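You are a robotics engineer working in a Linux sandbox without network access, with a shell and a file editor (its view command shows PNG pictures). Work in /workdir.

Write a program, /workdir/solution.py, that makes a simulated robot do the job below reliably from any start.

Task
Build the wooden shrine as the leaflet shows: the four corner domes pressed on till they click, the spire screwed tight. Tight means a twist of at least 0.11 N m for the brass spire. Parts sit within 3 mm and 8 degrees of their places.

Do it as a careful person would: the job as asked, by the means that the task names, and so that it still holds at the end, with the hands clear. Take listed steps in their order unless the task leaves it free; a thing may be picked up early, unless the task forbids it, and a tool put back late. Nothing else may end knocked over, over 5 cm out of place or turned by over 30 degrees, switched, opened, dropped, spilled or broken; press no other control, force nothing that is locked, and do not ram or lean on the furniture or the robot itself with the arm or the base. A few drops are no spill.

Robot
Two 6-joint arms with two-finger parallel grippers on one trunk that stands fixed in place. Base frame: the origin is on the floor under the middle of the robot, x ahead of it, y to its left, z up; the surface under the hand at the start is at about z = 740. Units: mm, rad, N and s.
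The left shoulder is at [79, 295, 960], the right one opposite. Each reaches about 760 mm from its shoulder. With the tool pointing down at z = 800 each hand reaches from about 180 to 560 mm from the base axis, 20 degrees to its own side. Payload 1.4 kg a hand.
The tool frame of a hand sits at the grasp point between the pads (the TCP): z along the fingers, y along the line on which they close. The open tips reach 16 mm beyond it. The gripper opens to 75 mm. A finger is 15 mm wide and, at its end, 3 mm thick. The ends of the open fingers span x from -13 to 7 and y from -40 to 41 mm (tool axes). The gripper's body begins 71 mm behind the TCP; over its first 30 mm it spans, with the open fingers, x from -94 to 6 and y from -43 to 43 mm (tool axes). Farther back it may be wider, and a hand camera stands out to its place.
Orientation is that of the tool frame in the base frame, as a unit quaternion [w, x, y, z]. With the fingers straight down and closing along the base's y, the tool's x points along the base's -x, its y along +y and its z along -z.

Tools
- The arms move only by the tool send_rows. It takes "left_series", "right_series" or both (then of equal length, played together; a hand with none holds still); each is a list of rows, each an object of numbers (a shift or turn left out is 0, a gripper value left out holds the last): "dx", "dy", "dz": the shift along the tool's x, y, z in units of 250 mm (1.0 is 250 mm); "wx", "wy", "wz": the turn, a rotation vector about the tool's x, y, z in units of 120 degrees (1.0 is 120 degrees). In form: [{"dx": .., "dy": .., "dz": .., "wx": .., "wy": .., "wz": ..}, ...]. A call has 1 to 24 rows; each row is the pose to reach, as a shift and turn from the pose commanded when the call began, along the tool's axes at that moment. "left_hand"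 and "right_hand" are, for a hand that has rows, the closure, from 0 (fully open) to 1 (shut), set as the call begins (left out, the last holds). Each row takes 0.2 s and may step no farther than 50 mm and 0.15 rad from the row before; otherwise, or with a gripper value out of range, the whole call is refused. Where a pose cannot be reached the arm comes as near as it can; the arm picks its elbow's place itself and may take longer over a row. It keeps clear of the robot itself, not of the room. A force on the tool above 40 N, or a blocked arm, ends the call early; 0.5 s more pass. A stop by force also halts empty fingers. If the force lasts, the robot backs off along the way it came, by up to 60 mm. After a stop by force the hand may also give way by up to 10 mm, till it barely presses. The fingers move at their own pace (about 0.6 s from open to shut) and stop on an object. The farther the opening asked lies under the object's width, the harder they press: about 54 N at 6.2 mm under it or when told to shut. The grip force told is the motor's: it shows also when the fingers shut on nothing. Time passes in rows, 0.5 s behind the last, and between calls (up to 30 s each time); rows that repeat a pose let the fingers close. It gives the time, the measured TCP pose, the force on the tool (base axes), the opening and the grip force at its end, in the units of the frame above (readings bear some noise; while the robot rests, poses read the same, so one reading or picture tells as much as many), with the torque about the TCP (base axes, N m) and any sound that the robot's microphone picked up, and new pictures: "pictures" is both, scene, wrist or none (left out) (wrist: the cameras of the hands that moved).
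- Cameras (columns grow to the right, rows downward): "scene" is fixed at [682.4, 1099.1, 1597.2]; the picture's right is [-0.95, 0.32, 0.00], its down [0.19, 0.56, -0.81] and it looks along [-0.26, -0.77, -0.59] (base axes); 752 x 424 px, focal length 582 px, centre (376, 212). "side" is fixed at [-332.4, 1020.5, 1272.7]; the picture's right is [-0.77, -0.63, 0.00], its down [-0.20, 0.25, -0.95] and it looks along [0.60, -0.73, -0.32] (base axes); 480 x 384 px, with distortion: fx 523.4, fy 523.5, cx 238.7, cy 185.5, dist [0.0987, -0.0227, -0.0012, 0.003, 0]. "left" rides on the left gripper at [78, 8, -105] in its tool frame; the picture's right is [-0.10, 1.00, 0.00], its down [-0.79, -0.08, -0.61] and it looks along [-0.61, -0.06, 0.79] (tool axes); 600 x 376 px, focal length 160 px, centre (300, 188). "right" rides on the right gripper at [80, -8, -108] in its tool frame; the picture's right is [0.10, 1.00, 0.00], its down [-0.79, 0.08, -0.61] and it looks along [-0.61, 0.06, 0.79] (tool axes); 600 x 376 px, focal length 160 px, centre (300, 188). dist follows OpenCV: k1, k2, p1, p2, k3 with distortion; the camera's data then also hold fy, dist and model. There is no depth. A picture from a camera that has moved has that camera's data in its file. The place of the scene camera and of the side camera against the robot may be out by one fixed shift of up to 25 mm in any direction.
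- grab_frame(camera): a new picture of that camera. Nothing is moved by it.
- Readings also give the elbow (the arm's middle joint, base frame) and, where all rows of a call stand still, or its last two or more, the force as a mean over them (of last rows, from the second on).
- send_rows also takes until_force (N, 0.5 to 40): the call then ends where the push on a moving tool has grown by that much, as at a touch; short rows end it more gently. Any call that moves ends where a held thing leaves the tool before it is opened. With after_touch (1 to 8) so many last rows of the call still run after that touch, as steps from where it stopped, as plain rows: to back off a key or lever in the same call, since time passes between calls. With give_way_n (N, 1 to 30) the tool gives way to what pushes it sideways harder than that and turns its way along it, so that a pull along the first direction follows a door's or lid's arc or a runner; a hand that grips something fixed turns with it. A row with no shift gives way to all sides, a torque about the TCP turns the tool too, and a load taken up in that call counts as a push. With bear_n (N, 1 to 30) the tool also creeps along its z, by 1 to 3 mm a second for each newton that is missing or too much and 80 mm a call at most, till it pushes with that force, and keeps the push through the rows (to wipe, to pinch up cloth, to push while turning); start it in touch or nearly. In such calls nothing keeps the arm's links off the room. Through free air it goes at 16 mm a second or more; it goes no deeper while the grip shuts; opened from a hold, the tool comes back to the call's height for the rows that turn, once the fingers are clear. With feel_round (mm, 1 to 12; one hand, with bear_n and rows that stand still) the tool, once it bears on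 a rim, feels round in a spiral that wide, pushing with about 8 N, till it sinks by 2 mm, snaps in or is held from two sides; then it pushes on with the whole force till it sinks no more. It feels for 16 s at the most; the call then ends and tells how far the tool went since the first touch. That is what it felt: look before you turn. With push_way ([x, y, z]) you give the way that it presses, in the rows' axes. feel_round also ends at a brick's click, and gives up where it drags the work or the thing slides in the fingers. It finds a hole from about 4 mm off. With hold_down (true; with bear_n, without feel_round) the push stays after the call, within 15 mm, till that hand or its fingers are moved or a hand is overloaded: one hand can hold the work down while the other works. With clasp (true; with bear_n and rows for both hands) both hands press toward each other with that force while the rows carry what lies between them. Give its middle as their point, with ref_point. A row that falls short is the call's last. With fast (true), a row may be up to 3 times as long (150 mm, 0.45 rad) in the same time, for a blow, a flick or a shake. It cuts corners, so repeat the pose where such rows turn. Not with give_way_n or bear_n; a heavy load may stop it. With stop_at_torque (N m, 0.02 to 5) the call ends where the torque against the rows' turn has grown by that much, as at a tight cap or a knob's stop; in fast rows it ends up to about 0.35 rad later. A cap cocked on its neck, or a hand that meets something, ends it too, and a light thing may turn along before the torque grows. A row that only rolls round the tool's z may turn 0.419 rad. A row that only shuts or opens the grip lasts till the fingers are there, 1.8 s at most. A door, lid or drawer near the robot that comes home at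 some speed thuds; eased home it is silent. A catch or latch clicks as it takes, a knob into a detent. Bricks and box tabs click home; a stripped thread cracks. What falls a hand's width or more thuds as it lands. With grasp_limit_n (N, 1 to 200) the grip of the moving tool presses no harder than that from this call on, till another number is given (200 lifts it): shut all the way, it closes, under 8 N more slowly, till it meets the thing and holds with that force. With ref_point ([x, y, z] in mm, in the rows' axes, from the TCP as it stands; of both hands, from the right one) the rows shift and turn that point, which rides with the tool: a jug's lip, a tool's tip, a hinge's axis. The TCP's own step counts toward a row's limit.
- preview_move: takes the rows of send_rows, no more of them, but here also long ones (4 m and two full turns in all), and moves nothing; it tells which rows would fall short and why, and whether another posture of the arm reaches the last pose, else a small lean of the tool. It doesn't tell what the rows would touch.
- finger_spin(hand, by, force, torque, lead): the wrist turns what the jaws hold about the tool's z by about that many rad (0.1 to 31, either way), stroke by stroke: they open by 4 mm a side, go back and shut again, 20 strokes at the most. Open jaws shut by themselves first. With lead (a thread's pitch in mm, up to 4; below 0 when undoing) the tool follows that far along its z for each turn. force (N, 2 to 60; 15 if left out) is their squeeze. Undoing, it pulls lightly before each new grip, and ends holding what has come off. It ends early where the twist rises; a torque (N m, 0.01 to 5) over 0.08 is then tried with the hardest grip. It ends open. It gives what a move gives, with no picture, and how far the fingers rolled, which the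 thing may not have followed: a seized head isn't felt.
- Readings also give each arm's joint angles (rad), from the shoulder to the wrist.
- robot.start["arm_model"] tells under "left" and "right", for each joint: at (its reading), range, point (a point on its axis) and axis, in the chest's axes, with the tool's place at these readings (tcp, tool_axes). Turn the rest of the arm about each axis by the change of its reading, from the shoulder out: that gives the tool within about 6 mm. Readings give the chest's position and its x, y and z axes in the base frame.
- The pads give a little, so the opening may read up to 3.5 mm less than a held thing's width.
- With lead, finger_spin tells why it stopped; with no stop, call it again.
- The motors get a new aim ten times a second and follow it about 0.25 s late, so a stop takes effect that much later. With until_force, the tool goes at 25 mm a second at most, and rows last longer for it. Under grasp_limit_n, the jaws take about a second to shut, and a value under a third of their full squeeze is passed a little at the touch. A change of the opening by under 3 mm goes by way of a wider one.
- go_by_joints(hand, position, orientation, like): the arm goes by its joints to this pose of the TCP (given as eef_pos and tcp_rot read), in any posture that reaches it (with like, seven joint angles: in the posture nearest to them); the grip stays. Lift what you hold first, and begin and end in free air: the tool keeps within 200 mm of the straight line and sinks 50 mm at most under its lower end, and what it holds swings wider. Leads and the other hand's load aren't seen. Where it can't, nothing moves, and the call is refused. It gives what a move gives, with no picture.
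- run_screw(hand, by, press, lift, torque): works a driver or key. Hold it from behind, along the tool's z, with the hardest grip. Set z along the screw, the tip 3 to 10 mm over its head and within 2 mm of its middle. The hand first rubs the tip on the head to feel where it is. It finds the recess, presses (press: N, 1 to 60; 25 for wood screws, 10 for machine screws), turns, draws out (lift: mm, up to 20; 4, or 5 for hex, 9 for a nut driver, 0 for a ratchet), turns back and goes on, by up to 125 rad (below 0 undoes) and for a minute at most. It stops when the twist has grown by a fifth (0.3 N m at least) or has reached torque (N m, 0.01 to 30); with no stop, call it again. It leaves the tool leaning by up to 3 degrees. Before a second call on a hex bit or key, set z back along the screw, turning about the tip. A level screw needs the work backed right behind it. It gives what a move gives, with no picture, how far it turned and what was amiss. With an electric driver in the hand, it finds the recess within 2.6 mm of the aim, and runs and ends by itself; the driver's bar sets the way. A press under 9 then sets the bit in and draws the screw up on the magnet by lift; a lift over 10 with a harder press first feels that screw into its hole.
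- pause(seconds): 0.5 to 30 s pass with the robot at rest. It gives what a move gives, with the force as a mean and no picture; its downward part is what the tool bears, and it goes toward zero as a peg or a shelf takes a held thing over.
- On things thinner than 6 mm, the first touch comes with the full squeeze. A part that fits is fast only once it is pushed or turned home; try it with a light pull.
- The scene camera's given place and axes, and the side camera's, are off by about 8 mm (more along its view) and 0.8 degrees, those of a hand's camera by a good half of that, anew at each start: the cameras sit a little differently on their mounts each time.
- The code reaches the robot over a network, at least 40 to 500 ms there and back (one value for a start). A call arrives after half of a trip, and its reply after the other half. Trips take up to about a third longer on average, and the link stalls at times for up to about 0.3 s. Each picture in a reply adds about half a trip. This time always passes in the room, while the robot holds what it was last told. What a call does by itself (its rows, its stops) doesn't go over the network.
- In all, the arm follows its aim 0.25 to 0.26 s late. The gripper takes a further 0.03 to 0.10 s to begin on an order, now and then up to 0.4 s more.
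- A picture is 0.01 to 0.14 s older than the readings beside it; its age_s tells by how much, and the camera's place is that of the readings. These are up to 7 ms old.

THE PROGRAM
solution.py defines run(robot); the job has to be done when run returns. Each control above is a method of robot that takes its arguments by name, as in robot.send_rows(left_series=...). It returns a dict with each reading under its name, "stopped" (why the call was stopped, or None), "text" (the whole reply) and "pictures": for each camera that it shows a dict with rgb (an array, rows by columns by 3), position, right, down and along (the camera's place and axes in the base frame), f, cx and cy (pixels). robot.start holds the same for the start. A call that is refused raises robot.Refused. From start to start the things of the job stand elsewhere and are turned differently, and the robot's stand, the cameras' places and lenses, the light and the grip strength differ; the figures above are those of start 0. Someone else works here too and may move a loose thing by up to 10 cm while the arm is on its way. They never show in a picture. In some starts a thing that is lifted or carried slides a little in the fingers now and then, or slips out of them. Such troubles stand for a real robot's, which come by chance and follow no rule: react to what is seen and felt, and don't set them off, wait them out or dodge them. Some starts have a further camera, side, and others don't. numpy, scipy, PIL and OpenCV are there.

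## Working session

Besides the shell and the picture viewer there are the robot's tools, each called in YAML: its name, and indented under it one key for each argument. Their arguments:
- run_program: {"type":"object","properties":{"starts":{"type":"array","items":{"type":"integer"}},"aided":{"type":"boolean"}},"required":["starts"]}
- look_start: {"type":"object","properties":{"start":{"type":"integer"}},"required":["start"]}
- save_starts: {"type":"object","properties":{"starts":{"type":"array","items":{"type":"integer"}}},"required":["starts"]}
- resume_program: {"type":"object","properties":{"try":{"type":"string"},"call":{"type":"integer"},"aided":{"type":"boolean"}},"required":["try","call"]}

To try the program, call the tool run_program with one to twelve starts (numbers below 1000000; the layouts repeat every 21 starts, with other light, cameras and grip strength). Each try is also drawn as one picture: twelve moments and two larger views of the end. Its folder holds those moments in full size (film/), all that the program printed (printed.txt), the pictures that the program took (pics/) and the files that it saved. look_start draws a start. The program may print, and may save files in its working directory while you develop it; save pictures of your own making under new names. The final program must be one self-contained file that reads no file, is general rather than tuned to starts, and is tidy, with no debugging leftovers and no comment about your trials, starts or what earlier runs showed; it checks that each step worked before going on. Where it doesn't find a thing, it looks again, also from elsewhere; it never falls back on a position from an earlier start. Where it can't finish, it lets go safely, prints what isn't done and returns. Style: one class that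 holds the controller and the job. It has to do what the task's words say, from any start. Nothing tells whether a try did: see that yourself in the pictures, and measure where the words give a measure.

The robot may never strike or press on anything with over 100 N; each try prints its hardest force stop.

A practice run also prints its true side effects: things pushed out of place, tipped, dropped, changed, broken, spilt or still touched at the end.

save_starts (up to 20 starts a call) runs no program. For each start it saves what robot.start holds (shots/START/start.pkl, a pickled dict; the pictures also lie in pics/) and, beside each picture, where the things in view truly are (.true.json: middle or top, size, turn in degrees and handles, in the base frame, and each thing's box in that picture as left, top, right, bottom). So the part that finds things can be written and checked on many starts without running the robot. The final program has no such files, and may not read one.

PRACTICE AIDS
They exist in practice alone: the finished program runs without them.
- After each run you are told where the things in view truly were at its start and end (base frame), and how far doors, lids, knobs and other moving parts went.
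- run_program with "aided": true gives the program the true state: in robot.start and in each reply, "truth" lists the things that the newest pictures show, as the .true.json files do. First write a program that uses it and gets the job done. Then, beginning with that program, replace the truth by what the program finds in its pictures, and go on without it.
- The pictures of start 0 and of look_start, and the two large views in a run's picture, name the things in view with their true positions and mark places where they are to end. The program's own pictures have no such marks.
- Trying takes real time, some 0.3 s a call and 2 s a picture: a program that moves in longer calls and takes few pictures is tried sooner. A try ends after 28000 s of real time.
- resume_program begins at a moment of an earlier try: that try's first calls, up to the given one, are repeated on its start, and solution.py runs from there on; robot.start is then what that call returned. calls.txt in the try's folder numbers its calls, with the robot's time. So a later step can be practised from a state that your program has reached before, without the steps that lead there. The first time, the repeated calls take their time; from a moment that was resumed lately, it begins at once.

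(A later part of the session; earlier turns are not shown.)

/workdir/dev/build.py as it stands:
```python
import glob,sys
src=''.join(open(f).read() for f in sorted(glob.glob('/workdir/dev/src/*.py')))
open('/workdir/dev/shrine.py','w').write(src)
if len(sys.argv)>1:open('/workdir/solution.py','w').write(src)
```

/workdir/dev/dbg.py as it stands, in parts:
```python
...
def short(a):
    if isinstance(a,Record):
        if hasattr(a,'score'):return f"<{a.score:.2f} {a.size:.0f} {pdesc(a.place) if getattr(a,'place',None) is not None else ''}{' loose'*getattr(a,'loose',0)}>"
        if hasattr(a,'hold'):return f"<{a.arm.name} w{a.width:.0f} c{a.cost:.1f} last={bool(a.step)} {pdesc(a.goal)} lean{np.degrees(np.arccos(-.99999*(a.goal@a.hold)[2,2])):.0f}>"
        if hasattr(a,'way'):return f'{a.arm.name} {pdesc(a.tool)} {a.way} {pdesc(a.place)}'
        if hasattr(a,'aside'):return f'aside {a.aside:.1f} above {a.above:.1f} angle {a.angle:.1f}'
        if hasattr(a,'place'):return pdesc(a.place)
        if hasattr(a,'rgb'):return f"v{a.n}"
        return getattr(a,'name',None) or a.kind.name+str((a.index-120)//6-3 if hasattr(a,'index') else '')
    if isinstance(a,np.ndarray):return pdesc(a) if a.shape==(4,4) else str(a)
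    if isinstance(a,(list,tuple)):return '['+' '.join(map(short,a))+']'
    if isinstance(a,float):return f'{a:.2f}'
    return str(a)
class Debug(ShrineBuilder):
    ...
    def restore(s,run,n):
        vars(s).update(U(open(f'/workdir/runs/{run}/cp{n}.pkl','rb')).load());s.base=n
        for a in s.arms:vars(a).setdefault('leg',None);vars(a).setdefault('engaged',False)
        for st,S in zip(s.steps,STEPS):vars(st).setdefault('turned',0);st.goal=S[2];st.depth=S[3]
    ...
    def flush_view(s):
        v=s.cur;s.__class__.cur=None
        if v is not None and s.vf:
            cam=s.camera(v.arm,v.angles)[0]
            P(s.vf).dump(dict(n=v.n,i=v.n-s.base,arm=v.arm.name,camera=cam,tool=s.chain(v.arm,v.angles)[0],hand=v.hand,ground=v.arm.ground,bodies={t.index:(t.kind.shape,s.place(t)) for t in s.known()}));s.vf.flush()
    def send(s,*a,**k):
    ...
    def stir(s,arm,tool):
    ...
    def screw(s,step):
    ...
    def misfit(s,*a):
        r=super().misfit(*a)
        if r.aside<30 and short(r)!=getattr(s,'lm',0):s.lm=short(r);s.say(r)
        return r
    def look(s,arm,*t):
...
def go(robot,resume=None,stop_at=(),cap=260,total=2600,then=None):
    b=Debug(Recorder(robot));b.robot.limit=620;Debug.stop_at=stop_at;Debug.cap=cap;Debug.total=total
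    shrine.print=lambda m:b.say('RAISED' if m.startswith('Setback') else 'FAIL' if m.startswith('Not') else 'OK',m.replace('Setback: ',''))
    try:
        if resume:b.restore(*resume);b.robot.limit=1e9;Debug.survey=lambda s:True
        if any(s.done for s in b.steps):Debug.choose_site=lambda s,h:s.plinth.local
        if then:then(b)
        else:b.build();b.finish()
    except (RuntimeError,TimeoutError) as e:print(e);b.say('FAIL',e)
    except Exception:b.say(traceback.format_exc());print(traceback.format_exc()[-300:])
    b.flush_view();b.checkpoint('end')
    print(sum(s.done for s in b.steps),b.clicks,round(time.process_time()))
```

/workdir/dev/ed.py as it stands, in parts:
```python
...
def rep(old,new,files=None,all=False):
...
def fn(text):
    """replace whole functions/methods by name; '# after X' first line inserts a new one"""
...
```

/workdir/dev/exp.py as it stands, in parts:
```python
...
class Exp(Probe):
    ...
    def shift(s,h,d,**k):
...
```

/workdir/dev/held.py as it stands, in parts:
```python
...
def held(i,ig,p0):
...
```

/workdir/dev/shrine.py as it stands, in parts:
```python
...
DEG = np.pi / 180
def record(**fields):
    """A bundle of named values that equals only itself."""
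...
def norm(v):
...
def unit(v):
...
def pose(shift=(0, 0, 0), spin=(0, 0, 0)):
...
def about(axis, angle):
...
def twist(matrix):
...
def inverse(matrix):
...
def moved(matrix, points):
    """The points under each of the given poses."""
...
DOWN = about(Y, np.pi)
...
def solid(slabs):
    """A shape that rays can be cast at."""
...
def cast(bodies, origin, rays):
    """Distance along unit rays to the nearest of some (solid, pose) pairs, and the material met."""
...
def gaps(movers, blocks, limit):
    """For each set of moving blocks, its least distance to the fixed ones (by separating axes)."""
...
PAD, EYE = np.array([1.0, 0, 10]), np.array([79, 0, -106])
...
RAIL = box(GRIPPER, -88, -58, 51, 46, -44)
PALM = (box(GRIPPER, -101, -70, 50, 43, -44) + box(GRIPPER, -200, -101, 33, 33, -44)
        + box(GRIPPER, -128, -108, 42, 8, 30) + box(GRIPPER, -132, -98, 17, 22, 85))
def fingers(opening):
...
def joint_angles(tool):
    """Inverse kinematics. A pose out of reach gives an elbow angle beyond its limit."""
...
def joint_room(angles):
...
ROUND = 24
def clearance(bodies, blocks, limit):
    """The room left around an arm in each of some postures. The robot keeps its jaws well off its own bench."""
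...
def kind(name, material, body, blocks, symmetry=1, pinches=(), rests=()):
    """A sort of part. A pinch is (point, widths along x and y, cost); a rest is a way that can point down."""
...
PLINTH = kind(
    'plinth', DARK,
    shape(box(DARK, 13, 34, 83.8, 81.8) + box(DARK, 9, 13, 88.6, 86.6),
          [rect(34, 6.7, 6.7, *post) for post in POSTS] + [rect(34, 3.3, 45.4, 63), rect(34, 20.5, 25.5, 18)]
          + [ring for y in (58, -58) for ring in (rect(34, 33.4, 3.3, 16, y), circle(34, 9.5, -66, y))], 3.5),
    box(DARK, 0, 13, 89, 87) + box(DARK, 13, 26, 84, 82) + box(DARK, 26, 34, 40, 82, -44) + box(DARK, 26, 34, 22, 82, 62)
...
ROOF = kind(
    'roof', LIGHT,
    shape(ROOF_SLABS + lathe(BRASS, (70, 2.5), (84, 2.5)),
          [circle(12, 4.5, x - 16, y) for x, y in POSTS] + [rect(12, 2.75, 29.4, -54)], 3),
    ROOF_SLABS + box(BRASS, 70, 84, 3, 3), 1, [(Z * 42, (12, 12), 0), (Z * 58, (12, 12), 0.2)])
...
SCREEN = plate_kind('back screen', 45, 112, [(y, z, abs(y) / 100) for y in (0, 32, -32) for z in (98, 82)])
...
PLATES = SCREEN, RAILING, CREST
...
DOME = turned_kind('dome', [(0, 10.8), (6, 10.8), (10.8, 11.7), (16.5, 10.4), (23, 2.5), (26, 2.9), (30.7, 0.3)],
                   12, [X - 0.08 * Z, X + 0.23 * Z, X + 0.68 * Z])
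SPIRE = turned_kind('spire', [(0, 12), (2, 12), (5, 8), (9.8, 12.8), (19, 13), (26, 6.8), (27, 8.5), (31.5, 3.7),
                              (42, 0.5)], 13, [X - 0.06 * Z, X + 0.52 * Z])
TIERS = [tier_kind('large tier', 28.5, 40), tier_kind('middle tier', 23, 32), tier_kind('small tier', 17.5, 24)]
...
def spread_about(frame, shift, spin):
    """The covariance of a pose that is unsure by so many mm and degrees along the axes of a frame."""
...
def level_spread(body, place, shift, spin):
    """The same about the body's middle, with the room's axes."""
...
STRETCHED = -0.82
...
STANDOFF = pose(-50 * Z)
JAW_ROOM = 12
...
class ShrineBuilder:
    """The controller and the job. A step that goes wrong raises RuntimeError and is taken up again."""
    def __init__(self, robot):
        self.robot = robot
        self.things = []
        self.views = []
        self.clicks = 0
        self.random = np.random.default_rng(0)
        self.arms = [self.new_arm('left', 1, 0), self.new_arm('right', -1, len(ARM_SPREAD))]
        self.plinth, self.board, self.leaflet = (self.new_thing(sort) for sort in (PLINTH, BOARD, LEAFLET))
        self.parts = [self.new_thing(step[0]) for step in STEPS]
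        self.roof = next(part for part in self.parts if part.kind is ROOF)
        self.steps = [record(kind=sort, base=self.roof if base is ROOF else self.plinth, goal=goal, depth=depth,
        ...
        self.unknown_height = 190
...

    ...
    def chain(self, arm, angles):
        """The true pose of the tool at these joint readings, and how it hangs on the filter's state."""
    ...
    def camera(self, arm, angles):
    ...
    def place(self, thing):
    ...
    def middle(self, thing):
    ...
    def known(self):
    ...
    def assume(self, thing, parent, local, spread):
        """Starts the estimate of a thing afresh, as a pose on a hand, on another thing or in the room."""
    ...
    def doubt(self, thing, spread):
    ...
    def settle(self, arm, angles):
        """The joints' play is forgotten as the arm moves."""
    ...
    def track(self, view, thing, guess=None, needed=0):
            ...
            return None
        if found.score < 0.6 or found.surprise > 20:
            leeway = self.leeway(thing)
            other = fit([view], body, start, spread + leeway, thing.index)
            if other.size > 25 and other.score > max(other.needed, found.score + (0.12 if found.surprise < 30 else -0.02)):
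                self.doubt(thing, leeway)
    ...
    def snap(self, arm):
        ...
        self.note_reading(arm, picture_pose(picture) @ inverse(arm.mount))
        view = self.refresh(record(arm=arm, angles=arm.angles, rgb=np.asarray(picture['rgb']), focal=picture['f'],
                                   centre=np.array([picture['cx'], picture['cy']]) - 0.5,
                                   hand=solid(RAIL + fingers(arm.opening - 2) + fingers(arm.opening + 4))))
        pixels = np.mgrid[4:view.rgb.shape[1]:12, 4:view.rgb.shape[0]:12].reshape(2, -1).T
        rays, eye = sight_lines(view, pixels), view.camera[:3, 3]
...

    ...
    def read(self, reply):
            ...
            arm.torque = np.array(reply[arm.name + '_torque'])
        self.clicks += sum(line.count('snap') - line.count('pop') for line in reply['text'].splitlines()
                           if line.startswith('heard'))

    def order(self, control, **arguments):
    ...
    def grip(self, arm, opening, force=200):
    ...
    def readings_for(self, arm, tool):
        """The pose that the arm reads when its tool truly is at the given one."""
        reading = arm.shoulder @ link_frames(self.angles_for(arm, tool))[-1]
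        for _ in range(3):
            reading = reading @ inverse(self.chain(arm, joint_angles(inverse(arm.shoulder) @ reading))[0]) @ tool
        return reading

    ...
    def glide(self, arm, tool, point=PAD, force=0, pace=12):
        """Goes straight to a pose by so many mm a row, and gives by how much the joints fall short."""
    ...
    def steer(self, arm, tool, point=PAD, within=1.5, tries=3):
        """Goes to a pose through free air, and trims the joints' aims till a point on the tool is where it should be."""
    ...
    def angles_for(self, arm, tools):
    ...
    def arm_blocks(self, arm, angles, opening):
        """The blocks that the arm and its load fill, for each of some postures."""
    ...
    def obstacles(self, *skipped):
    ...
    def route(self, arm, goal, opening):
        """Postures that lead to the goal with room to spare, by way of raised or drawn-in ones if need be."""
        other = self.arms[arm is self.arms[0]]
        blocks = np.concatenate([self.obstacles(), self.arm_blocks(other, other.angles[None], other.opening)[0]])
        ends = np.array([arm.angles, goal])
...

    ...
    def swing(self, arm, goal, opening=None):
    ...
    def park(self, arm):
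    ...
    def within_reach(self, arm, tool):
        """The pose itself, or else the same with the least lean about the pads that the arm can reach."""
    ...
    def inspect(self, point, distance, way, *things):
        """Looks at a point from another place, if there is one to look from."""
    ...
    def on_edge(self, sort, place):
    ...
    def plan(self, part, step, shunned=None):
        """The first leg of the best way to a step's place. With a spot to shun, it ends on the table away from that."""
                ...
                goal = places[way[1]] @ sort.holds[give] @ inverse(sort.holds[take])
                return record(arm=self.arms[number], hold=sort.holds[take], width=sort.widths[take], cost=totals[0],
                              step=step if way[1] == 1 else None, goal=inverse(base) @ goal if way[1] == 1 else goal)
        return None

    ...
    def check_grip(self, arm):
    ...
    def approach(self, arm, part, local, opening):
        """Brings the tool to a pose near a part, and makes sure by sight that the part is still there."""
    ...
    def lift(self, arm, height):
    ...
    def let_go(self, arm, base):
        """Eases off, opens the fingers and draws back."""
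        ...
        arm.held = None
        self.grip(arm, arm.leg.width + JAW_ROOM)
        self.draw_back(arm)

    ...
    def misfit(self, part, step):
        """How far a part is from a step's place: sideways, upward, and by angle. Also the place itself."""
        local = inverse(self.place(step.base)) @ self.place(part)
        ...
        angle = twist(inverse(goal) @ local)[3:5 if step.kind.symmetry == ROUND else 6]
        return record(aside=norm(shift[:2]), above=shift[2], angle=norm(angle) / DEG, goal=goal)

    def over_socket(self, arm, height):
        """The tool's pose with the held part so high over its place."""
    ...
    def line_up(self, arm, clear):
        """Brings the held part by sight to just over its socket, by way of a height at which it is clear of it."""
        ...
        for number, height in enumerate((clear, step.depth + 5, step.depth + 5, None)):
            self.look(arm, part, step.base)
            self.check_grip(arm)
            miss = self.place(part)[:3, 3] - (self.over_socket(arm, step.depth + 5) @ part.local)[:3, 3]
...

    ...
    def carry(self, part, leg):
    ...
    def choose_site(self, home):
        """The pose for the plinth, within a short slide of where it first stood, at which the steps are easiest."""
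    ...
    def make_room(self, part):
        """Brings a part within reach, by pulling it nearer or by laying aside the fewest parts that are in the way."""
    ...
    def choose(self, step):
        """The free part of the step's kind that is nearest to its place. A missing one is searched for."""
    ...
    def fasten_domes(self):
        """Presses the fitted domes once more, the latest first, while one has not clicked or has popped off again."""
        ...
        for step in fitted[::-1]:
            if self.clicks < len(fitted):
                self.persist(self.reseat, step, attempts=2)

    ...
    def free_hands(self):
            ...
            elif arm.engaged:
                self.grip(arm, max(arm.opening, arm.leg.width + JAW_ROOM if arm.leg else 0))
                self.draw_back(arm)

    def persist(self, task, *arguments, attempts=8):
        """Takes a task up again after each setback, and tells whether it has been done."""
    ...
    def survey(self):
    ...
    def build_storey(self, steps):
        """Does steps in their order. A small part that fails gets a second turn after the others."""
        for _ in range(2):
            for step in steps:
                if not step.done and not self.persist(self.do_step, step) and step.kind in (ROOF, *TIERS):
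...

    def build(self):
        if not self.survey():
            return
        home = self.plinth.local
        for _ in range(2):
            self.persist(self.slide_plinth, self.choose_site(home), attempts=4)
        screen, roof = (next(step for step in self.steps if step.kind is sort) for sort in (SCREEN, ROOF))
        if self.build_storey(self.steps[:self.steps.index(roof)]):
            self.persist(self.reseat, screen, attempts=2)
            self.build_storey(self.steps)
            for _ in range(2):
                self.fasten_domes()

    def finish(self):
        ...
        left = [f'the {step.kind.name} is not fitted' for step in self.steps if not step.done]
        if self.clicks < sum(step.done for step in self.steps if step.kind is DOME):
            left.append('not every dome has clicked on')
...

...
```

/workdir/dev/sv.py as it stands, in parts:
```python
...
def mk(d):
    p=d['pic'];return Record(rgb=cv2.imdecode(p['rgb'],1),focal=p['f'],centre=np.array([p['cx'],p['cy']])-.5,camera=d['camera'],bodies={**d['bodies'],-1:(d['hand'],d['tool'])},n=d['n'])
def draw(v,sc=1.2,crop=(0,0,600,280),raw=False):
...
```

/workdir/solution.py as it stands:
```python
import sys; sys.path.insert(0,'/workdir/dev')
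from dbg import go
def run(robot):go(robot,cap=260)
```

View /workdir/v/a.png

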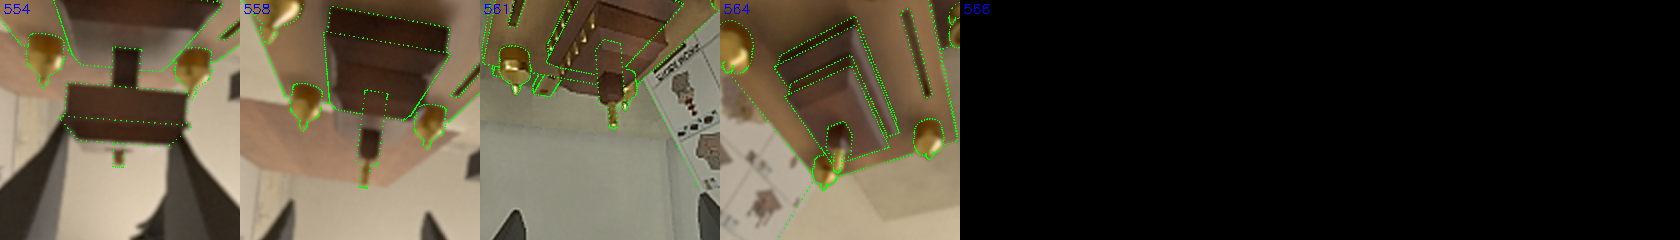

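```bash
cd /workdir/dev; python3 lg.py 31 528 585 | grep -v " [lr] pl" | cut -c1-140; python3 tr.py 31 549 566 | cut -c1-130
```

```text
529 aside 1.8 above 1.8 angle 0.4
530 aside 0.4 above -0.2 angle 0.3
530 == reseat 11 dome cpu 184 clock 1026.10
530 plan dome14 -> <left w23 c6.6 last=True [47. 58. 12.] y135 t0.0 lean30>
536 aside 0.6 above 0.8 angle 0.1
537 heard: snap
541 aside 1.4 above 1.9 angle 1.8
542 == step 12 dome cpu 185 clock 1043.30
542 plan dome13 -> <right w23 c11.4 last=True [ 47. -58.  12.] y-45 t0.0 lean20>
569 RAISED the dome cannot be lined up.
549 2 [213.9 -90.  764.7] [-1.1 -0.5 -1.7] lag [ 0.3  0.3 -0.   0.  -0.4 -0.2] F [ 0.1 -0.5  0.5] 
550 2 [216.5 -90.1 788.3] [-0.2  1.   1.9] lag [ 0.3 -0.5  0.1  0.1 -0.1  0. ] F [ 2.9  2.7 -3.5] 
552 13 [498.3 -19.5 959.8] [-3.2 -1.3  8.4] lag [-0.2  0.1 -1.9  2.4  0.7 -0.1] F [ 3.4  0.9 -0.8] room 0.05
553 8 [498.6 -20.4 959.7] [-3.5 -0.4  8.5] lag [-0.1  0.1 -1.9  2.4  0.7 -0.2] F [-6.2 -1.  -3.7] room 0.05
555 1 [501.4 -20.5 953.3] [-6.8 -2.2 -1.8] lag [-0.1 -0.1  0.7  1.6  0.7 -0. ] F [-1.7  0.7 -0.2] room 0.07
556 1 [495.  -21.9 947.7] [-4.7 -0.5  9.8] lag [-0.  -0.8 -0.5  1.7  0.6  0. ] F [-10.2  -2.9  -5. ] room 0.06
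557 1 [500.2 -19.3 960.5] [-8.5 -2.9  2.9] lag [-0.1 -0.7  0.7  2.1  0.4 -0.2] F [ 1.8  1.7 -1. ] room 0.05
558 8 [500.2 -19.3 960.3] [-8.5 -2.9  3.1] lag [-0.1 -0.7  0.6  2.2  0.4 -0.2] F [-1.7 -0.1 -2.7] room 0.05
560 1 [494.8 -21.3 950.1] [-7.4 -3.2  2.4] lag [-0.2 -0.  -0.4  2.6  0.5  0.3] F [4.5 1.5 0.9] room 0.04
561 1 [499.7 -19.7 959. ] [-11.3  -4.   -1.7] lag [-0.1  0.   0.3  3.2  0.3 -0. ] F [-7.6 -2.1 -2.7] room 0.03
562 1 [498.4 -19.7 948.8] [-11.7  -4.3   2.8] lag [-0.2 -0.7  0.8  3.1  0.5 -0.1] F [-6.6 -1.4 -2.9] room 0.03
563 8 [498.5 -20.1 948.6] [-11.8  -3.9   3. ] lag [-0.1 -0.9  1.2  2.8  0.6 -0.2] F [ 2.   1.1 -0.4] room 0.03
565 1 [497.2 -22.3 953.4] [-10.3  -3.1   5.9] lag [-0.1 -0.7  0.2  2.9  0.6  0.3] F [6.4 2.5 0.1] room 0.03
566 1 [500.5 -19.6 955.8] [-13.4  -2.8   0.2] lag [ 0.1 -0.2  0.4  3.5  0.4  0.1] F [-5.1 -1.1 -1.9] room 0.03
```

```bash
cd /workdir/dev; cp -r src src_026; cat > tmp.py <<'E'
from ed import *
fn('''
# after new_thing
    def other(self, arm):
        return self.arms[arm is self.arms[0]]
@@
    def leeway(self, thing):
        """The ways in which a thing may have moved unseen: by sliding in the fingers, in its socket, or by a nudge."""
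        if thing.parent in self.arms:
            rock = 3 if thing.kind.symmetry == ROUND else 0.7
            return spread_about(inverse(thing.local) @ pose(PAD), (4, 0.4, 4), (rock, 6, rock))
        if thing.parent is not None:
            return spread_about(np.eye(4), (0.6, 0.6, 2), 1.2)
        if thing in (self.plinth, self.board, self.roof):
            return level_spread(thing.kind.shape, thing.local, (5, 5, 0.5), (0.4, 0.4, 2.5))
        return level_spread(thing.kind.shape, thing.local, (3.5, 3.5, 2.5 if self.on_edge(thing.kind, thing.local) else 0.7), 5)
@@
    def refresh(self, view):
        """Brings a view's camera pose and bodies up to what is known now."""
        self.settle(view.arm, view.angles)
        view.camera = self.camera(view.arm, view.angles)[0]
        view.bodies = {thing.index: (thing.kind.shape, self.place(thing)) for thing in self.known()}
        view.bodies.update({arm.index: (hand, self.chain(arm, angles)[0]) for arm, angles, hand in view.hands})
        return view
@@
    def travel(self, arm, tool, opening=None):
        if not self.other(arm).held:
            self.park(self.other(arm))
        self.swing(arm, joint_angles(inverse(arm.shoulder) @ self.readings_for(arm, self.within_reach(arm, tool))), opening)
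@@
    def face(self, point, distance, way, thing=None, only=None, roll=None):
        """Brings a free hand's camera to where it sees a point, as nearly from the given way as it can."""
        sight = np.array([-0.17, 0, 0.985])
        yaws, leans, reaches = np.array(list(product(range(-180, 180, 15), range(-10, 80, 10), (1, 1.2, 1.5, 2, 2.5)))).T
        turns = pose(point, np.outer(yaws * DEG, Z)) @ about(Y, -leans * DEG) @ DOWN
        busy = [arm for arm in self.arms if arm.held]
        bodies = [(each.kind.shape, self.place(each)) for each in self.known() if each is not thing]
        bodies += [(solid(PALM + fingers(arm.opening)), self.tool(arm)) for arm in busy]
        back = -turns[:, :3, :3] @ sight
        hidden = sum(np.isfinite(cast(bodies, point + shift, back)[0]) for shift in 10 * np.array([X, Y, -X, -Y]))
        options = []
        for arm in [only] if only else [arm for arm in self.arms if not arm.held]:
            tools = turns @ pose(-arm.mount[:3, 3] - np.outer(reaches * distance, sight))
            angles = self.angles_for(arm, tools)
            costs = 3 * norm(back - unit(np.asarray(way))) + 3 * reaches + 0.7 * hidden + 0.25 * norm(angles - arm.angles)
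            costs += 0 if roll is None else 2 * np.abs(angles[:, 5] - roll)
            best = np.argsort(costs)
            best = best[(joint_room(angles[best]) > 0.1) & (angles[best, 2] > STRETCHED)][:400]
            if len(best):
                body = self.arm_blocks(arm, angles[best], 75)
                clear = clearance(body, self.obstacles(), 30) > 20
                for each in busy:
                    clear &= gaps(body, self.arm_blocks(each, each.angles[None], each.opening)[0, :10], 60) > 55
                options += [(costs[i], arm, tools[i]) for i in best[clear][:9:4]]
        for _, arm, tool in sorted(options, key=lambda option: option[0]):
            with suppress(RuntimeError):
                self.travel(arm, tool, 75)
                return arm
        return None
@@
    def forget(self, part):
        for arm in self.arms:
            arm.held = None if arm.held is part else arm.held
        for step in self.steps:
            step.done &= step.part is not part
        part.last_seen = (None, self.place(part)) if part.parent in self.arms else (part.parent, part.local)
        part.parent = part.local = None
@@
    def confirm(self, arm, part, needed=0.36):
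        """Makes sure by sight that a part is in front of the fingers. Of a plate they see too little to tell."""
        if (self.look(arm, part)[0] or 0) < needed and part.kind not in (*PLATES, PLINTH):
            self.lose(part, 'is not where it was')
@@
    def take(self, part, leg):
        arm = leg.arm
        arm.leg, leg.source, leg.tries, leg.snaps, leg.eyes = leg, (part.parent, part.local), 0, self.snaps, [arm]
        self.approach(arm, part, leg.hold @ STANDOFF, leg.opening)
        self.steer(arm, self.place(part) @ leg.hold @ pose(-(14 if part is self.plinth else 7) * Z), within=3, tries=2)
        self.confirm(arm, part, 0.2)
        self.steer(arm, self.place(part) @ leg.hold, tries=4)
        self.grip(arm, 0)
        if arm.opening < 0.6 * leg.width - 1.5:
            self.lose(part, 'was missed by the fingers')
        offset = twist(pose(-PAD) @ inverse(self.tool(arm)) @ self.place(part) @ leg.hold @ pose(PAD)) * [1, 0, 1, 0, 1, 0]
        self.assume(part, arm, pose(PAD + offset[:3], offset[3:]) @ pose(-PAD) @ inverse(leg.hold), 0)
        rock = 2 if part.kind.symmetry == ROUND else 0.5
        self.doubt(part, spread_about(inverse(part.local) @ pose(PAD), (1, 0.4, 1), (rock, 1 + rock / 2, rock)))
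        arm.held = part
@@
    def lose(self, part, why):
        if part is not self.plinth:
            self.forget(part)
        raise RuntimeError(f'the {part.kind.name} {why}')
@@
# after over_socket
    def watch(self, arm):
        """Brings the other camera to the side of the fingers, from where it shows if the held part has slid."""
        other, point, across = self.other(arm), moved(self.place(arm.held), 8 * Z), self.tool(arm)[:3, 1]
        across = across * np.sign(across @ (other.shoulder[:3, 3] - point))
        arm.leg.eyes = [other, arm] if self.face(point, 190, across + 0.5 * Z, arm.held, other) else [arm]

    def look_at_work(self, arm, part):
        return [self.look(eye, arm.leg.step.base, part)[1] for eye in arm.leg.eyes]
@@
    def insert(self, arm):
        """Comes to the held part's place from the roomiest side, and works the part in."""
        part, step = arm.held, arm.leg.step
        clear = step.depth + (18 if part.kind in TIERS else 6)
        tools = pose(12 * np.array([0 * X, X, -X, Y, -Y])) @ self.within_reach(arm, self.over_socket(arm, clear + 14))
        room = gaps(self.arm_blocks(arm, self.angles_for(arm, tools), arm.opening), self.obstacles(), 9)
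        self.travel(arm, tools[room.argmax()])
        self.watch(arm)
        for attempt in range(4):
            self.line_up(arm, clear)
            tool = pose(self.random.normal(0, (0.4, 0.4, 0)) * attempt) @ self.over_socket(arm, 0)
            if self.stir(arm, tool) and self.is_in(arm):
                return self.leave_fitted(arm)
            self.doubt(part, self.leeway(part) * (0.15 * (attempt + 1)) ** 2)
            self.lift(arm, clear + 7 - self.misfit(part, step).above)
        raise RuntimeError(f'the {part.kind.name} does not go in')

    def press(self, arm):
        """Presses a held dome onto its pin, and tells whether it has clicked."""
        for force in (5, 8):
            if self.snaps == arm.leg.snaps:
                self.glide(arm, self.over_socket(arm, -1), arm.held.local[:3, 3], force)
        return self.snaps > arm.leg.snaps

    def is_in(self, arm):
        if arm.held.kind is DOME:
            return self.press(arm)
        self.look_at_work(arm, arm.held)
        return self.misfit(arm.held, arm.leg.step).above < arm.leg.step.depth - 2.5
@@
    def leave_fitted(self, arm):
        """Lets go of a part in its socket and checks that it stays."""
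        part, step = arm.held, arm.leg.step
        self.let_go(arm, step.base)
        self.assume(part, step.base, self.misfit(part, step).goal, spread_about(np.eye(4), 0.7, 1))
        if not self.shows(part, self.look_at_work(arm, part)):
            self.lose(part, 'has not stayed in its place')

    @staticmethod
    def shows(part, scores):
        """Whether the scores of some views bear out a fitted part. One view alone may take a hole for a round part."""
        scores = [score for score in scores if score is not None] or [1]
        return np.mean(scores) > 0.5 if part.kind.symmetry == ROUND else max(scores) > 0.25
@@
    def reseat(self, step):
        """Pinches a fitted part once more, to press it home or to set it straight."""
        leg = step.part.parent is step.base and self.plan(step.part, step)
        if not leg:
            raise RuntimeError(f'the fitted {step.kind.name} cannot be pinched')
        self.take(step.part, leg)
        leg.step, leg.goal = step, self.misfit(step.part, step).goal
        if step.kind is DOME:
            self.press(leg.arm)
        else:
            self.watch(leg.arm)
            self.steer(leg.arm, self.over_socket(leg.arm, 0), tries=2)
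        self.leave_fitted(leg.arm)
@@
    def do_step(self, step):
        """Brings a part to the step's place, in as many legs as it takes, till it is seen to sit there."""
        for _ in range(7):
            part = step.part = self.choose(step)
            miss = self.misfit(part, step)
            if miss.sits:
                self.assume(part, step.base, miss.goal, spread_about(np.eye(4), 0.4, 0.3))
                if step.kind is SPIRE:
                    self.screw(step)
                step.done = True
                return
            if part.parent is step.base and abs(miss.above) < 2.5:
                self.reseat(step)
            elif leg := self.plan(part, step):
                self.carry(part, leg)
            else:
                self.make_room(part)
        raise RuntimeError(f'the {step.kind.name} does not sit right')
@@
    def review(self):
        """Looks at the fitted parts from two sides. The step of one that has left its place is open again."""
        fitted = [step for step in self.steps if step.done and step.kind is not ROOF]
        things = self.plinth, *[step.part for step in fitted]
        scores = [self.inspect(self.middle(self.plinth) + 80 * Z, 270, (-0.8, side, 0.7), *things)[1:] for side in (0.6, -0.6)]
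        for step, marks in zip(fitted, zip(*scores)):
            step.done = self.misfit(step.part, step).sits
            if not self.shows(step.part, marks):
                self.forget(step.part)
''')
rep("return record(aside=norm(shift[:2]), above=shift[2], angle=norm(angle) / DEG, goal=goal)",
"return record(above=shift[2], goal=goal, sits=norm(shift[:2]) < 2.4 and abs(shift[2]) < 2.5 and norm(angle) < 7 * DEG)")
rep('"""How far a part is from a step\'s place: sideways, upward, and by angle. Also the place itself."""','"""How high a part is over a step\'s place, which of the like places is nearest, and whether it sits there."""')
rep("        other = self.arms[arm is self.arms[0]]\n        blocks","        other = self.other(arm)\n        blocks")
rep("""        view = self.refresh(record(arm=arm, angles=arm.angles, rgb=np.asarray(picture['rgb']), focal=picture['f'],
                                   centre=np.array([picture['cx'], picture['cy']]) - 0.5,
                                   hand=solid(RAIL + fingers(arm.opening - 2) + fingers(arm.opening + 4))))
""","""        hands = [(each, each.angles, solid(body + fingers(each.opening - 2) + fingers(each.opening + 4)))
                 for each, body in ((arm, RAIL), (self.other(arm), RAIL + PALM))]
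        view = self.refresh(record(arm=arm, angles=arm.angles, hands=hands, rgb=np.asarray(picture['rgb']),
                                   focal=picture['f'], centre=np.array([picture['cx'], picture['cy']]) - 0.5))
""")
rep("""        if found.score < 0.6 or found.surprise > 20:
            leeway""","""        if found.score < (0.85 if thing.parent is self.other(view.arm) else 0.6) or found.surprise > 20:
            leeway""")
rep("            if other.size > 25 and other.score >","            if other.size > (200 if body.radius > 100 else 25) and other.score >")
rep("        self.clicks = 0\n","        self.snaps = self.pops = 0\n")
rep("""        self.clicks += sum(line.count('snap') - line.count('pop') for line in reply['text'].splitlines()
                           if line.startswith('heard'))
""","""        heard = ' '.join(line for line in reply['text'].splitlines() if line.startswith('heard'))
        self.snaps += heard.count('snap')
        self.pops += heard.count('pop')
""")
rep("if self.clicks < len(fitted):","if self.snaps - self.pops < len(fitted):")
rep("if self.clicks < sum(","if self.snaps - self.pops < sum(")
rep("""            self.look(arm, part, step.base)
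            self.check_grip(arm)""","""            self.look_at_work(arm, part)
            self.check_grip(arm)""")
rep("self.grip(arm, arm.leg.width + JAW_ROOM)","self.grip(arm, arm.leg.opening)")
rep("arm.leg.width + JAW_ROOM if arm.leg else 0","arm.leg.opening if arm.leg else 0")
rep("""width=sort.widths[take], cost=totals[0],
""","""width=sort.widths[take], cost=totals[0],
                              opening=sort.widths[take] + JAW_ROOM * (2 if sort is SCREEN else 1),
""")
D=['/workdir/dev/dbg.py']
rep("if hasattr(a,'aside'):return f'aside {a.aside:.1f} above {a.above:.1f} angle {a.angle:.1f}'","if hasattr(a,'sits'):return f'above {a.above:.1f} {a.sits}'",D)
rep("if r.aside<30 and","if norm(s.place(a[0])[:3,3]-(s.place(a[1].base)@r.goal)[:3,3])<35 and",D)
rep("hand=v.hand,","hand=v.hands[0][2],hand2=(v.hands[1][2],s.chain(*v.hands[1][:2])[0]),held=next(((a.name,a.held.index) for a in s.arms if a.held),None),",D)
rep("b.clicks,","b.snaps-b.pops,",D)
rep("-1:(d['hand'],d['tool'])}","-1:(d['hand'],d['tool']),**({-2:d['hand2']} if 'hand2' in d else {})}",['/workdir/dev/sv.py'])
E
python3 tmp.py; python3 build.py; grep -n "clicks" src/*.py *.py | grep -v shrine; cat fk.py; python3 --version
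```

```text
fk.py:32:        ShrineBuilder.take(b,p,leg,*a);b.clicks+=p.kind is DOME and bool(leg.step)
tmp.py:208:rep("        self.clicks = 0\n","        self.snaps = self.pops = 0\n")
tmp.py:209:rep("""        self.clicks += sum(line.count('snap') - line.count('pop') for line in reply['text'].splitlines()
tmp.py:215:rep("if self.clicks < len(fitted):","if self.snaps - self.pops < len(fitted):")
tmp.py:216:rep("if self.clicks < sum(","if self.snaps - self.pops < sum(")
tmp.py:230:rep("b.clicks,","b.snaps-b.pops,",D)
"""fk.py RUNS: the whole job on an ideal robot without pictures"""
from sv import *
class Fake:
    class Refused(Exception):pass
    def __init__(s,b):
        s.b=b;s.n=0;s.last={'clock':0};s.P={a.name:a.aim for a in b.arms};s.Q={a.name:a.angles for a in b.arms};s.S={a.name:a.shoulder for a in b.arms};s.O={a.name:a.opening for a in b.arms}
    def send_rows(s,**k):
        s.n+=1;r=dict(stopped=None,text='',clock=s.last['clock'])
        for n in s.P:
            if n+'_series' in k:
                T=[np.eye(4)]+[pose(*(np.array([w[c] for c in ROW_KEYS])*ROW_UNITS).reshape(2,3)) for w in k[n+'_series']]
                for A,B in zip(T,T[1:]):
                    d=twist(inverse(A)@B)
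                    if norm(d[:3])>50 or norm(d[3:])>.15:raise s.Refused(str(d))
                for q in joint_angles(inverse(s.S[n])@s.P[n]@np.array(T)):s.Q[n]=np.clip(s.Q[n],q-TRAIL,q+TRAIL)
                s.P[n]=s.P[n]@T[-1];r['clock']+=.6+.2*len(T)
                if n+'_hand' in k:s.O[n]=75*(1-k[n+'_hand']) or s.w
            R=s.S[n]@link_frames(s.Q[n])[-1];r.update({n+'_eef_pos':R[:3,3],n+'_tcp_rot':np.roll(Rotation.from_matrix(R[:3,:3]).as_quat(),1),n+'_opening':s.O[n],n+'_torque':[0,0,.5*(s.O[n]<30)]})
        s.last=r;return r
def fake(r,cp=None):
    b=rebuild(r,cp,9999);b.out=io.StringIO() if 'v' not in sys.argv else sys.stdout;b.robot=Fake(b);b.o=o=[]
    if rundir(r)=='023_start15':b.register(b.parts[15],pose((783,286,740),Z*6*DEG))
    if rundir(r)=='023_start0':b.register(b.parts[15],pose((365,417,749),Z*-8*DEG))
    b.look=lambda arm,*t:[.9]*len(t);b.snap=lambda arm:None;b.track=lambda *a:.9;b.robot.w=20
    def search(w):
        for p in w:
            if p.last_seen:b.assume(p,*p.last_seen,np.eye(6));p.last_seen=None
    def take(p,leg,*a):
        b.robot.w=leg.width
        if leg.cost>10.5 or p is b.plinth:o.append(f'{p.kind.name[:3]}:{leg.cost:.0f}{"+"*(not leg.step)}')
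        if p is b.plinth:o.append(f'{(leg.goal-p.local)[:2,3]}{twist(inverse(p.local)@leg.goal)[5]/DEG:.0f}')
        ShrineBuilder.take(b,p,leg,*a);b.clicks+=p.kind is DOME and bool(leg.step)
    def rake(p,s):o.append('RAKE');ShrineBuilder.rake(b,p,s)
    b.take=take;b.search=search;b.rake=rake;shrine.print=lambda m:o[-1:]==[m[9:]] or o.append(m[9:])
    return b
if __name__=='__main__':
  for r in sys.argv[1:]:
    if r=='v':continue
    b=fake(r);t=time.time();b.survey=lambda:True;b.o.append(f'R{b.rehearse(b.plinth.local):.0f}');b.build();b.finish()
    print(r,f"{time.time()-t:.0f}s clock {b.robot.last['clock']:.0f}",*b.o)
Python 3.13.15
```

```bash
cd /workdir/dev; cat > tmp.py <<'E'
from ed import *
rep("        for attempt in range(4):\n            self.line_up(arm, clear)\n","        for attempt in range(4):\n            arm.leg.snaps = self.snaps\n            self.line_up(arm, clear)\n")
F=['/workdir/dev/fk.py']
rep(";b.clicks+=p.kind is DOME and bool(leg.step)","""
    def press(arm):b.snaps+=1;return True
    def watch(arm):
        ShrineBuilder.watch(b,arm);w=b.other(arm);d=b.camera(w,w.angles)[0][:3,3]-b.place(arm.held)[:3,3]
        if 'w' in sys.argv:o.append(f"{arm.held.kind.name[:2]}{norm(d):.0f}/{np.arccos(abs(unit(d)@b.tool(arm)[:3,1]))/DEG:.0f}" if len(arm.leg.eyes)>1 else 'NONE')
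    b.press=press;b.watch=watch""",F)
rep("if r=='v':continue","if r in 'vw':continue",F)
rep("        for a in s.arms:vars(a)","        vars(s).setdefault('snaps',getattr(s,'clicks',0));vars(s).setdefault('pops',0)\n        for a in s.arms:vars(a)",['/workdir/dev/dbg.py'])
E
python3 tmp.py; python3 build.py; (timeout 500 python3 fk.py 22 26 32 w > o1 2>&1 &  timeout 500 python3 fk.py 24 31 40 w > o2 2>&1; wait; cat o1 o2)
```

```text
22 25s clock 725 R0 se275/21 ba277/28 ra278/14 ra279/23 la277/24 pil:22+ la277/29 pi279/24 pi276/32 pi279/24 pi218/22 ba376/59 ro277/14 do278/28 dom:21+ dom:12 do222/38 do276/27 do279/24 la276/21 mi277/33 sm277/14 sp286/11 cr276/21 e is built.
26 30s clock 719 R86 sma:12+ pli:6 [-42.   0.]-24 se281/14 ba283/23 ra379/40 ra380/32 la283/22 la283/22 pi225/24 pi283/23 pi224/14 pi224/14 ba383/45 ro290/22 do288/15 do285/22 do288/14 do287/14 lar:14+ la286/41 mi288/14 sm290/22 sp282/13 cr283/23 e is built.
32 35s clock 766 R40 pli:6 [0. 0.]-12 se282/16 ba283/25 ra281/29 ra281/23 la283/22 la282/23 pi284/25 pi283/25 pi282/17 pi283/24 ba379/50 roo:13+ ro282/17 dom:20+ do284/32 do283/23 do289/25 do281/22 RAKE la381/52 mi381/52 sm374/56 spi:19+ sp288/24 cr282/17 e is built.
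24 53s clock 751 R40 pli:6 [0. 0.]-12 se292/33 ba290/29 ra291/15 ra289/28 la290/22 la291/22 pi290/29 pi291/22 pi292/21 pi290/15 ba390/60 ro291/16 do292/21 do291/12 do280/14 do292/22 lar:13+ la292/40 mid:12+ mi291/27 sm291/28 spi:12+ sp292/22 cr291/29 e is built.
31 15s clock 332 R0 se297/47 ba280/24 ra299/10 ra281/13 pil:25+ lam:22+ la490/48 the lamp is nowhere to be seen. pi282/22 pi280/24 pil:11 pi281/53 pi279/33 the lamp is nowhere to be seen.  the lamp is not fitted; the roof is not fitted; the dome is not fitted; the dome is not fitted; the dome is not fitted; the dome is not fitted; the large tier is not fitted; the middle tier is not fitted; the small tier is not fitted; the spire is not fitted; the crest is not fitted.
40 84s clock 558 R5 se293/12 ba290/22 ra295/12 ra290/18 la290/21 pil:25+ pil:24+ la290/21 pil:15 pi230/20 pi388/34 pi231/19 pil:13 pi288/31 bac:11 ba394/57 ro295/11 do296/22 do292/22 dom:19+ do238/37 do293/12 la296/49 the middle tier is out of reach.  the middle tier is not fitted; the small tier is not fitted; the spire is not fitted; the crest is not fitted.
```

```bash
cd /workdir/dev; cat > tmp.py <<'E'
from ed import *
fn('''
    def face(self, point, distance, way, thing=None, only=None, roll=None):
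        """Brings a free hand's camera to where it sees a point, as nearly from the given way as it can.

        Next to a busy hand, it shuts its fingers and may look sideways, so as to come nearer.
        """
        busy = [arm for arm in self.arms if arm.held]
        glances, opening = ((0, -0.8, 0.8, -1.25, 1.25), 4) if busy else ((0,), 75)
        yaws, leans, reaches, glances = np.array(list(product(
            range(-180, 180, 15), range(-10, 80, 10), (1, 1.2, 1.5, 2, 2.5), glances))).T
        turns = pose(point, np.outer(yaws * DEG, Z)) @ about(Y, -leans * DEG) @ DOWN
        bodies = [(each.kind.shape, self.place(each)) for each in self.known() if each is not thing]
        bodies += [(solid(PALM + fingers(arm.opening)), self.tool(arm)) for arm in busy]
        options = []
        for arm in [only] if only else [arm for arm in self.arms if not arm.held]:
            spots = 0.88 * distance * reaches[:, None] * (np.outer(glances, X) - 0.53 * Y + Z)
            tools = turns @ pose(-moved(arm.mount, spots))
            angles, back = self.angles_for(arm, tools), unit((tools @ arm.mount)[:, :3, 3] - point)
            hidden = sum(np.isfinite(cast(bodies, point + shift, back)[0]) for shift in 10 * np.array([X, Y, -X, -Y]))
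            costs = 3 * norm(back - unit(np.asarray(way))) + 3 * reaches + 0.7 * hidden + 0.25 * norm(angles - arm.angles)
            costs += 0 if roll is None else 2 * np.abs(angles[:, 5] - roll)
            best = np.argsort(costs)
            best = best[(joint_room(angles[best]) > 0.1) & (angles[best, 2] > STRETCHED)][:800]
            if len(best):
                body = self.arm_blocks(arm, angles[best], opening)
                clear = clearance(body, self.obstacles(), 30) > 20
                for each in busy:
                    clear &= gaps(body, self.arm_blocks(each, each.angles[None], each.opening)[0], 55) > 50
                options += [(costs[i], arm, tools[i]) for i in best[clear][:9:4]]
        for _, arm, tool in sorted(options, key=lambda option: option[0]):
            with suppress(RuntimeError):
                self.travel(arm, tool, opening)
                return arm
        return None
''')
rep("self.face(point, 190, across + 0.5 * Z, arm.held, other)","self.face(point, 150, across + 0.5 * Z, arm.held, other)")
rep("""{norm(d):.0f}/{np""","""{-d@b.camera(w,w.angles)[0][:3,2]:.0f}/{np""",['/workdir/dev/fk.py'])
fn('''
    def build(self):
        if not self.survey():
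            return
        home = self.plinth.local
        for _ in range(2):
            self.persist(self.slide_plinth, self.choose_site(home), attempts=4)
        if self.build_storey([step for step in self.steps if step.base is self.plinth and step.kind is not ROOF]):
            self.build_storey(self.steps)
            for _ in range(2):
                self.fasten_domes()
''')
rep("""        for _ in range(2):
            for step in steps:""","""        for _ in range(3):
            for step in steps:""")
rep("A small part that fails gets a second turn after the others.","A small part that fails or shifts gets another turn after the others.")
E
python3 tmp.py; python3 build.py; (timeout 500 python3 fk.py 22 26 32 w > o1 2>&1 &  timeout 500 python3 fk.py 24 40 w > o2 2>&1; wait; cat o1 o2)
```

```text
22 37s clock 706 R0 se146/14 ba121/15 ra118/31 ra118/26 la124/21 pil:22+ la119/36 pi117/26 pi141/22 pil:12 pi119/31 pi143/28 ro117/26 do117/23 dom:19+ do117/27 do115/23 do113/17 la145/13 mi113/27 sm113/27 sp132/5 cr118/44 e is built.
26 36s clock 702 R86 sma:12+ pli:6 [-42.   0.]-24 se128/12 ba130/18 ra127/13 ra129/19 la129/25 la131/18 pi137/42 pi158/25 pi128/19 pi129/18 ro137/24 do136/13 do128/19 do134/18 do135/13 lar:14+ la132/39 mi132/34 sm132/12 sp132/18 cr130/25 e is built.
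32 55s clock 752 R40 pli:6 [0. 0.]-12 se119/24 ba125/20 ra156/36 ra152/29 la129/31 la128/18 pi123/15 pi154/30 pi126/29 pi127/25 roo:13+ ro125/20 dom:20+ do126/23 do129/18 do128/13 do128/18 RAKE la132/26 mi133/25 sm123/15 spi:19+ sp130/8 cr125/20 e is built.
24 59s clock 739 R40 pli:6 [0. 0.]-12 se134/39 ba138/24 ra137/24 ra135/19 la137/19 la138/19 pi165/30 pi134/12 pi138/24 pi134/27 ro134/14 do136/21 do136/13 do122/15 do139/25 lar:13+ la139/36 mid:12+ mi136/38 sm162/25 spi:12+ sp137/19 cr135/22 e is built.
40 92s clock 532 R5 se137/18 ba134/20 ra140/31 ra138/30 la141/39 pil:25+ pil:24+ la137/30 pil:15 pi141/40 pi136/26 pi137/26 pil:13 pi167/36 ro139/26 do139/20 do139/30 dom:19+ do136/20 do137/30 la144/45 the middle tier is out of reach.  the middle tier is not fitted; the small tier is not fitted; the spire is not fitted; the crest is not fitted.
```

```bash
cd /workdir/dev; cat > runner.py <<'E'
import sys; sys.path.insert(0,'/workdir/dev')
from dbg import go
def run(robot):go(robot,cap=200,stop_at=(7,))
E
cp runner.py ../solution.py
```

```text
(no output)
```

run_program:
  starts: [22,25,26]
  aided: true

```text
start 22: the program ran to its end; ended at 899 s after 459 calls; force stops 0; side effects: none; picture: runs/027_start22/film.png
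truly, at the start (base frame, mm): shrine plinth middle [479.0, -110.0, 766.0], turned -90.0 degrees; red shrine seat middle [256.0, -344.0, 753.0], turned 85.0 degrees; fretted back screen middle [495.0, -410.0, 808.0], turned -90.0 degrees; side railing middle [420.0, -301.0, 776.0], turned -90.0 degrees; small shrine lamp middle [433.0, -229.0, 767.0], turned 169.0 degrees; side railing middle [420.0, -409.0, 776.0], turned -90.0 degrees; small shrine lamp middle [650.0, -473.0, 758.0], turned -6.0 degrees; shrine pillar middle [575.0, -327.0, 827.0], turned -90.0 degrees; shrine pillar middle [575.0, -379.0, 827.0], turned -90.0 degrees; shrine pillar middle [575.0, -431.0, 827.0], turned -90.0 degrees; shrine pillar middle [575.0, -483.0, 827.0], turned -90.0 degrees; shrine roof middle [520.0, 95.0, 791.0], turned -90.0 degrees; large tower tier middle [326.0, 247.0, 759.0], turned 28.0 degrees; middle tower tier middle [390.0, 79.0, 759.0], turned -84.0 degrees; small tower tier middle [453.0, 236.0, 759.0], turned 163.0 degrees; brass arch crest middle [495.0, -285.0, 772.0], turned -90.0 degrees
truly, at the end (base frame, mm): shrine plinth middle [479.0, -110.0, 766.0], turned -90.0 degrees; red shrine seat middle [497.0, -110.0, 790.0], turned 91.0 degrees; fretted back screen middle [542.0, -110.0, 829.0], turned 90.0 degrees; side railing middle [495.0, -52.0, 797.0], turned 180.0 degrees; small shrine lamp middle [412.0, -52.0, 794.0], turned 168.0 degrees; side railing middle [495.0, -168.0, 797.0], turned 0.0 degrees; small shrine lamp middle [650.0, -474.0, 758.0], turned 7.0 degrees; shrine pillar middle [575.0, -327.0, 827.0], turned -90.0 degrees; shrine pillar middle [575.0, -379.0, 827.0], turned -90.0 degrees; shrine pillar middle [575.0, -431.0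, 827.0], turned -90.0 degrees; shrine pillar middle [319.0, -140.0, 760.0], turned -176.0 degrees; shrine roof middle [520.0, 95.0, 791.0], turned -90.0 degrees; large tower tier middle [326.0, 247.0, 759.0], turned 28.0 degrees; middle tower tier middle [390.0, 79.0, 759.0], turned -84.0 degrees; small tower tier middle [453.0, 236.0, 759.0], turned 163.0 degrees; brass arch crest middle [495.0, -285.0, 772.0], turned -90.0 degrees
out of time
5 0 159

start 25: the program ran to its end; ended at 595 s after 338 calls; force stops 0; side effects: none; picture: runs/027_start25/film.png
truly, at the start (base frame, mm): shrine plinth middle [486.0, -35.0, 766.0], turned -103.0 degrees; red shrine seat middle [266.0, -9.0, 757.0], turned -76.0 degrees; fretted back screen middle [495.0, -310.0, 808.0], turned -90.0 degrees; side railing middle [420.0, -201.0, 776.0], turned -90.0 degrees; small shrine lamp middle [457.0, -393.0, 767.0], turned 66.0 degrees; side railing middle [420.0, -309.0, 776.0], turned -90.0 degrees; small shrine lamp middle [622.0, -278.0, 758.0], turned 105.0 degrees; shrine pillar middle [575.0, -227.0, 827.0], turned -90.0 degrees; shrine pillar middle [575.0, -279.0, 827.0], turned -90.0 degrees; shrine pillar middle [575.0, -331.0, 827.0], turned -90.0 degrees; shrine pillar middle [575.0, -383.0, 827.0], turned -90.0 degrees; shrine roof middle [520.0, 195.0, 791.0], turned -90.0 degrees; large tower tier middle [594.0, 429.0, 755.0], turned 31.0 degrees; middle tower tier middle [391.0, 400.0, 757.0], turned 164.0 degrees; small tower tier middle [270.0, 194.0, 755.0], turned -135.0 degrees; brass arch crest middle [495.0, -185.0, 772.0], turned -90.0 degrees
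truly, at the end (base frame, mm): shrine plinth middle [486.0, -35.0, 766.0], turned -103.0 degrees; red shrine seat middle [503.0, -39.0, 790.0], turned -103.0 degrees; fretted back screen middle [544.0, -49.0, 829.0], turned 77.0 degrees; side railing middle [514.0, 18.0, 797.0], turned 167.0 degrees; side railing middle [488.0, -95.0, 797.0], turned -13.0 degrees; shrine pillar middle [560.0, 7.0, 844.0], turned -14.0 degrees; shrine pillar middle [575.0, -279.0, 827.0], turned -90.0 degrees; shrine pillar middle [575.0, -331.0, 827.0], turned -90.0 degrees; shrine pillar middle [575.0, -383.0, 827.0], turned -90.0 degrees; shrine roof middle [520.0, 195.0, 791.0], turned -90.0 degrees; large tower tier middle [594.0, 429.0, 755.0], turned 31.0 degrees; middle tower tier middle [391.0, 401.0, 757.0], turned 164.0 degrees; small tower tier middle [270.0, 194.0, 755.0], turned -135.0 degrees; brass arch crest middle [495.0, -185.0, 772.0], turned -90.0 degrees; brass corner dome middle [625.0, 334.0, 758.0], turned -39.0 degrees; brass corner dome middle [390.0, 335.0, 764.0], turned 20.0 degrees
stop
5 0 140

start 26: the program ran to its end; ended at 617 s after 407 calls; force stops 0; side effects: none; picture: runs/027_start26/film.png
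truly, at the start (base frame, mm): shrine plinth middle [529.0, -10.0, 766.0], turned -90.0 degrees; red shrine seat middle [326.0, -82.0, 759.0], turned -119.0 degrees; fretted back screen middle [545.0, -310.0, 808.0], turned -90.0 degrees; side railing middle [470.0, -201.0, 776.0], turned -90.0 degrees; small shrine lamp middle [349.0, -378.0, 767.0], turned 21.0 degrees; side railing middle [470.0, -309.0, 776.0], turned -90.0 degrees; small shrine lamp middle [385.0, -167.0, 767.0], turned -16.0 degrees; shrine pillar middle [625.0, -227.0, 827.0], turned -90.0 degrees; shrine pillar middle [625.0, -279.0, 827.0], turned -90.0 degrees; shrine pillar middle [625.0, -331.0, 827.0], turned -90.0 degrees; shrine pillar middle [625.0, -383.0, 827.0], turned -90.0 degrees; shrine roof middle [570.0, 195.0, 791.0], turned -90.0 degrees; large tower tier middle [639.0, 402.0, 757.0], turned 151.0 degrees; middle tower tier middle [488.0, 336.0, 759.0], turned 180.0 degrees; small tower tier middle [374.0, -5.0, 759.0], turned -99.0 degrees; brass arch crest middle [545.0, -185.0, 772.0], turned -90.0 degrees
truly, at the end (base frame, mm): shrine plinth middle [492.0, -15.0, 766.0], turned -115.0 degrees; red shrine seat middle [508.0, -22.0, 790.0], turned -114.0 degrees; fretted back screen middle [549.0, -42.0, 829.0], turned 65.0 degrees; side railing middle [531.0, 31.0, 797.0], turned 155.0 degrees; small shrine lamp middle [408.0, -40.0, 794.0], turned 8.0 degrees; side railing middle [482.0, -74.0, 797.0], turned -25.0 degrees; small shrine lamp middle [457.0, 66.0, 794.0], turned 68.0 degrees; shrine pillar middle [573.0, 11.0, 844.0], turned -24.0 degrees; shrine pillar middle [625.0, -279.0, 827.0], turned -90.0 degrees; shrine pillar middle [625.0, -331.0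, 827.0], turned -90.0 degrees; shrine pillar middle [625.0, -383.0, 827.0], turned -90.0 degrees; shrine roof middle [570.0, 195.0, 791.0], turned -90.0 degrees; large tower tier middle [639.0, 402.0, 757.0], turned 151.0 degrees; middle tower tier middle [488.0, 336.0, 759.0], turned 180.0 degrees; small tower tier middle [427.0, 463.0, 750.0], turned -25.0 degrees; brass arch crest middle [545.0, -185.0, 772.0], turned -90.0 degrees
stop
7 0 153
```

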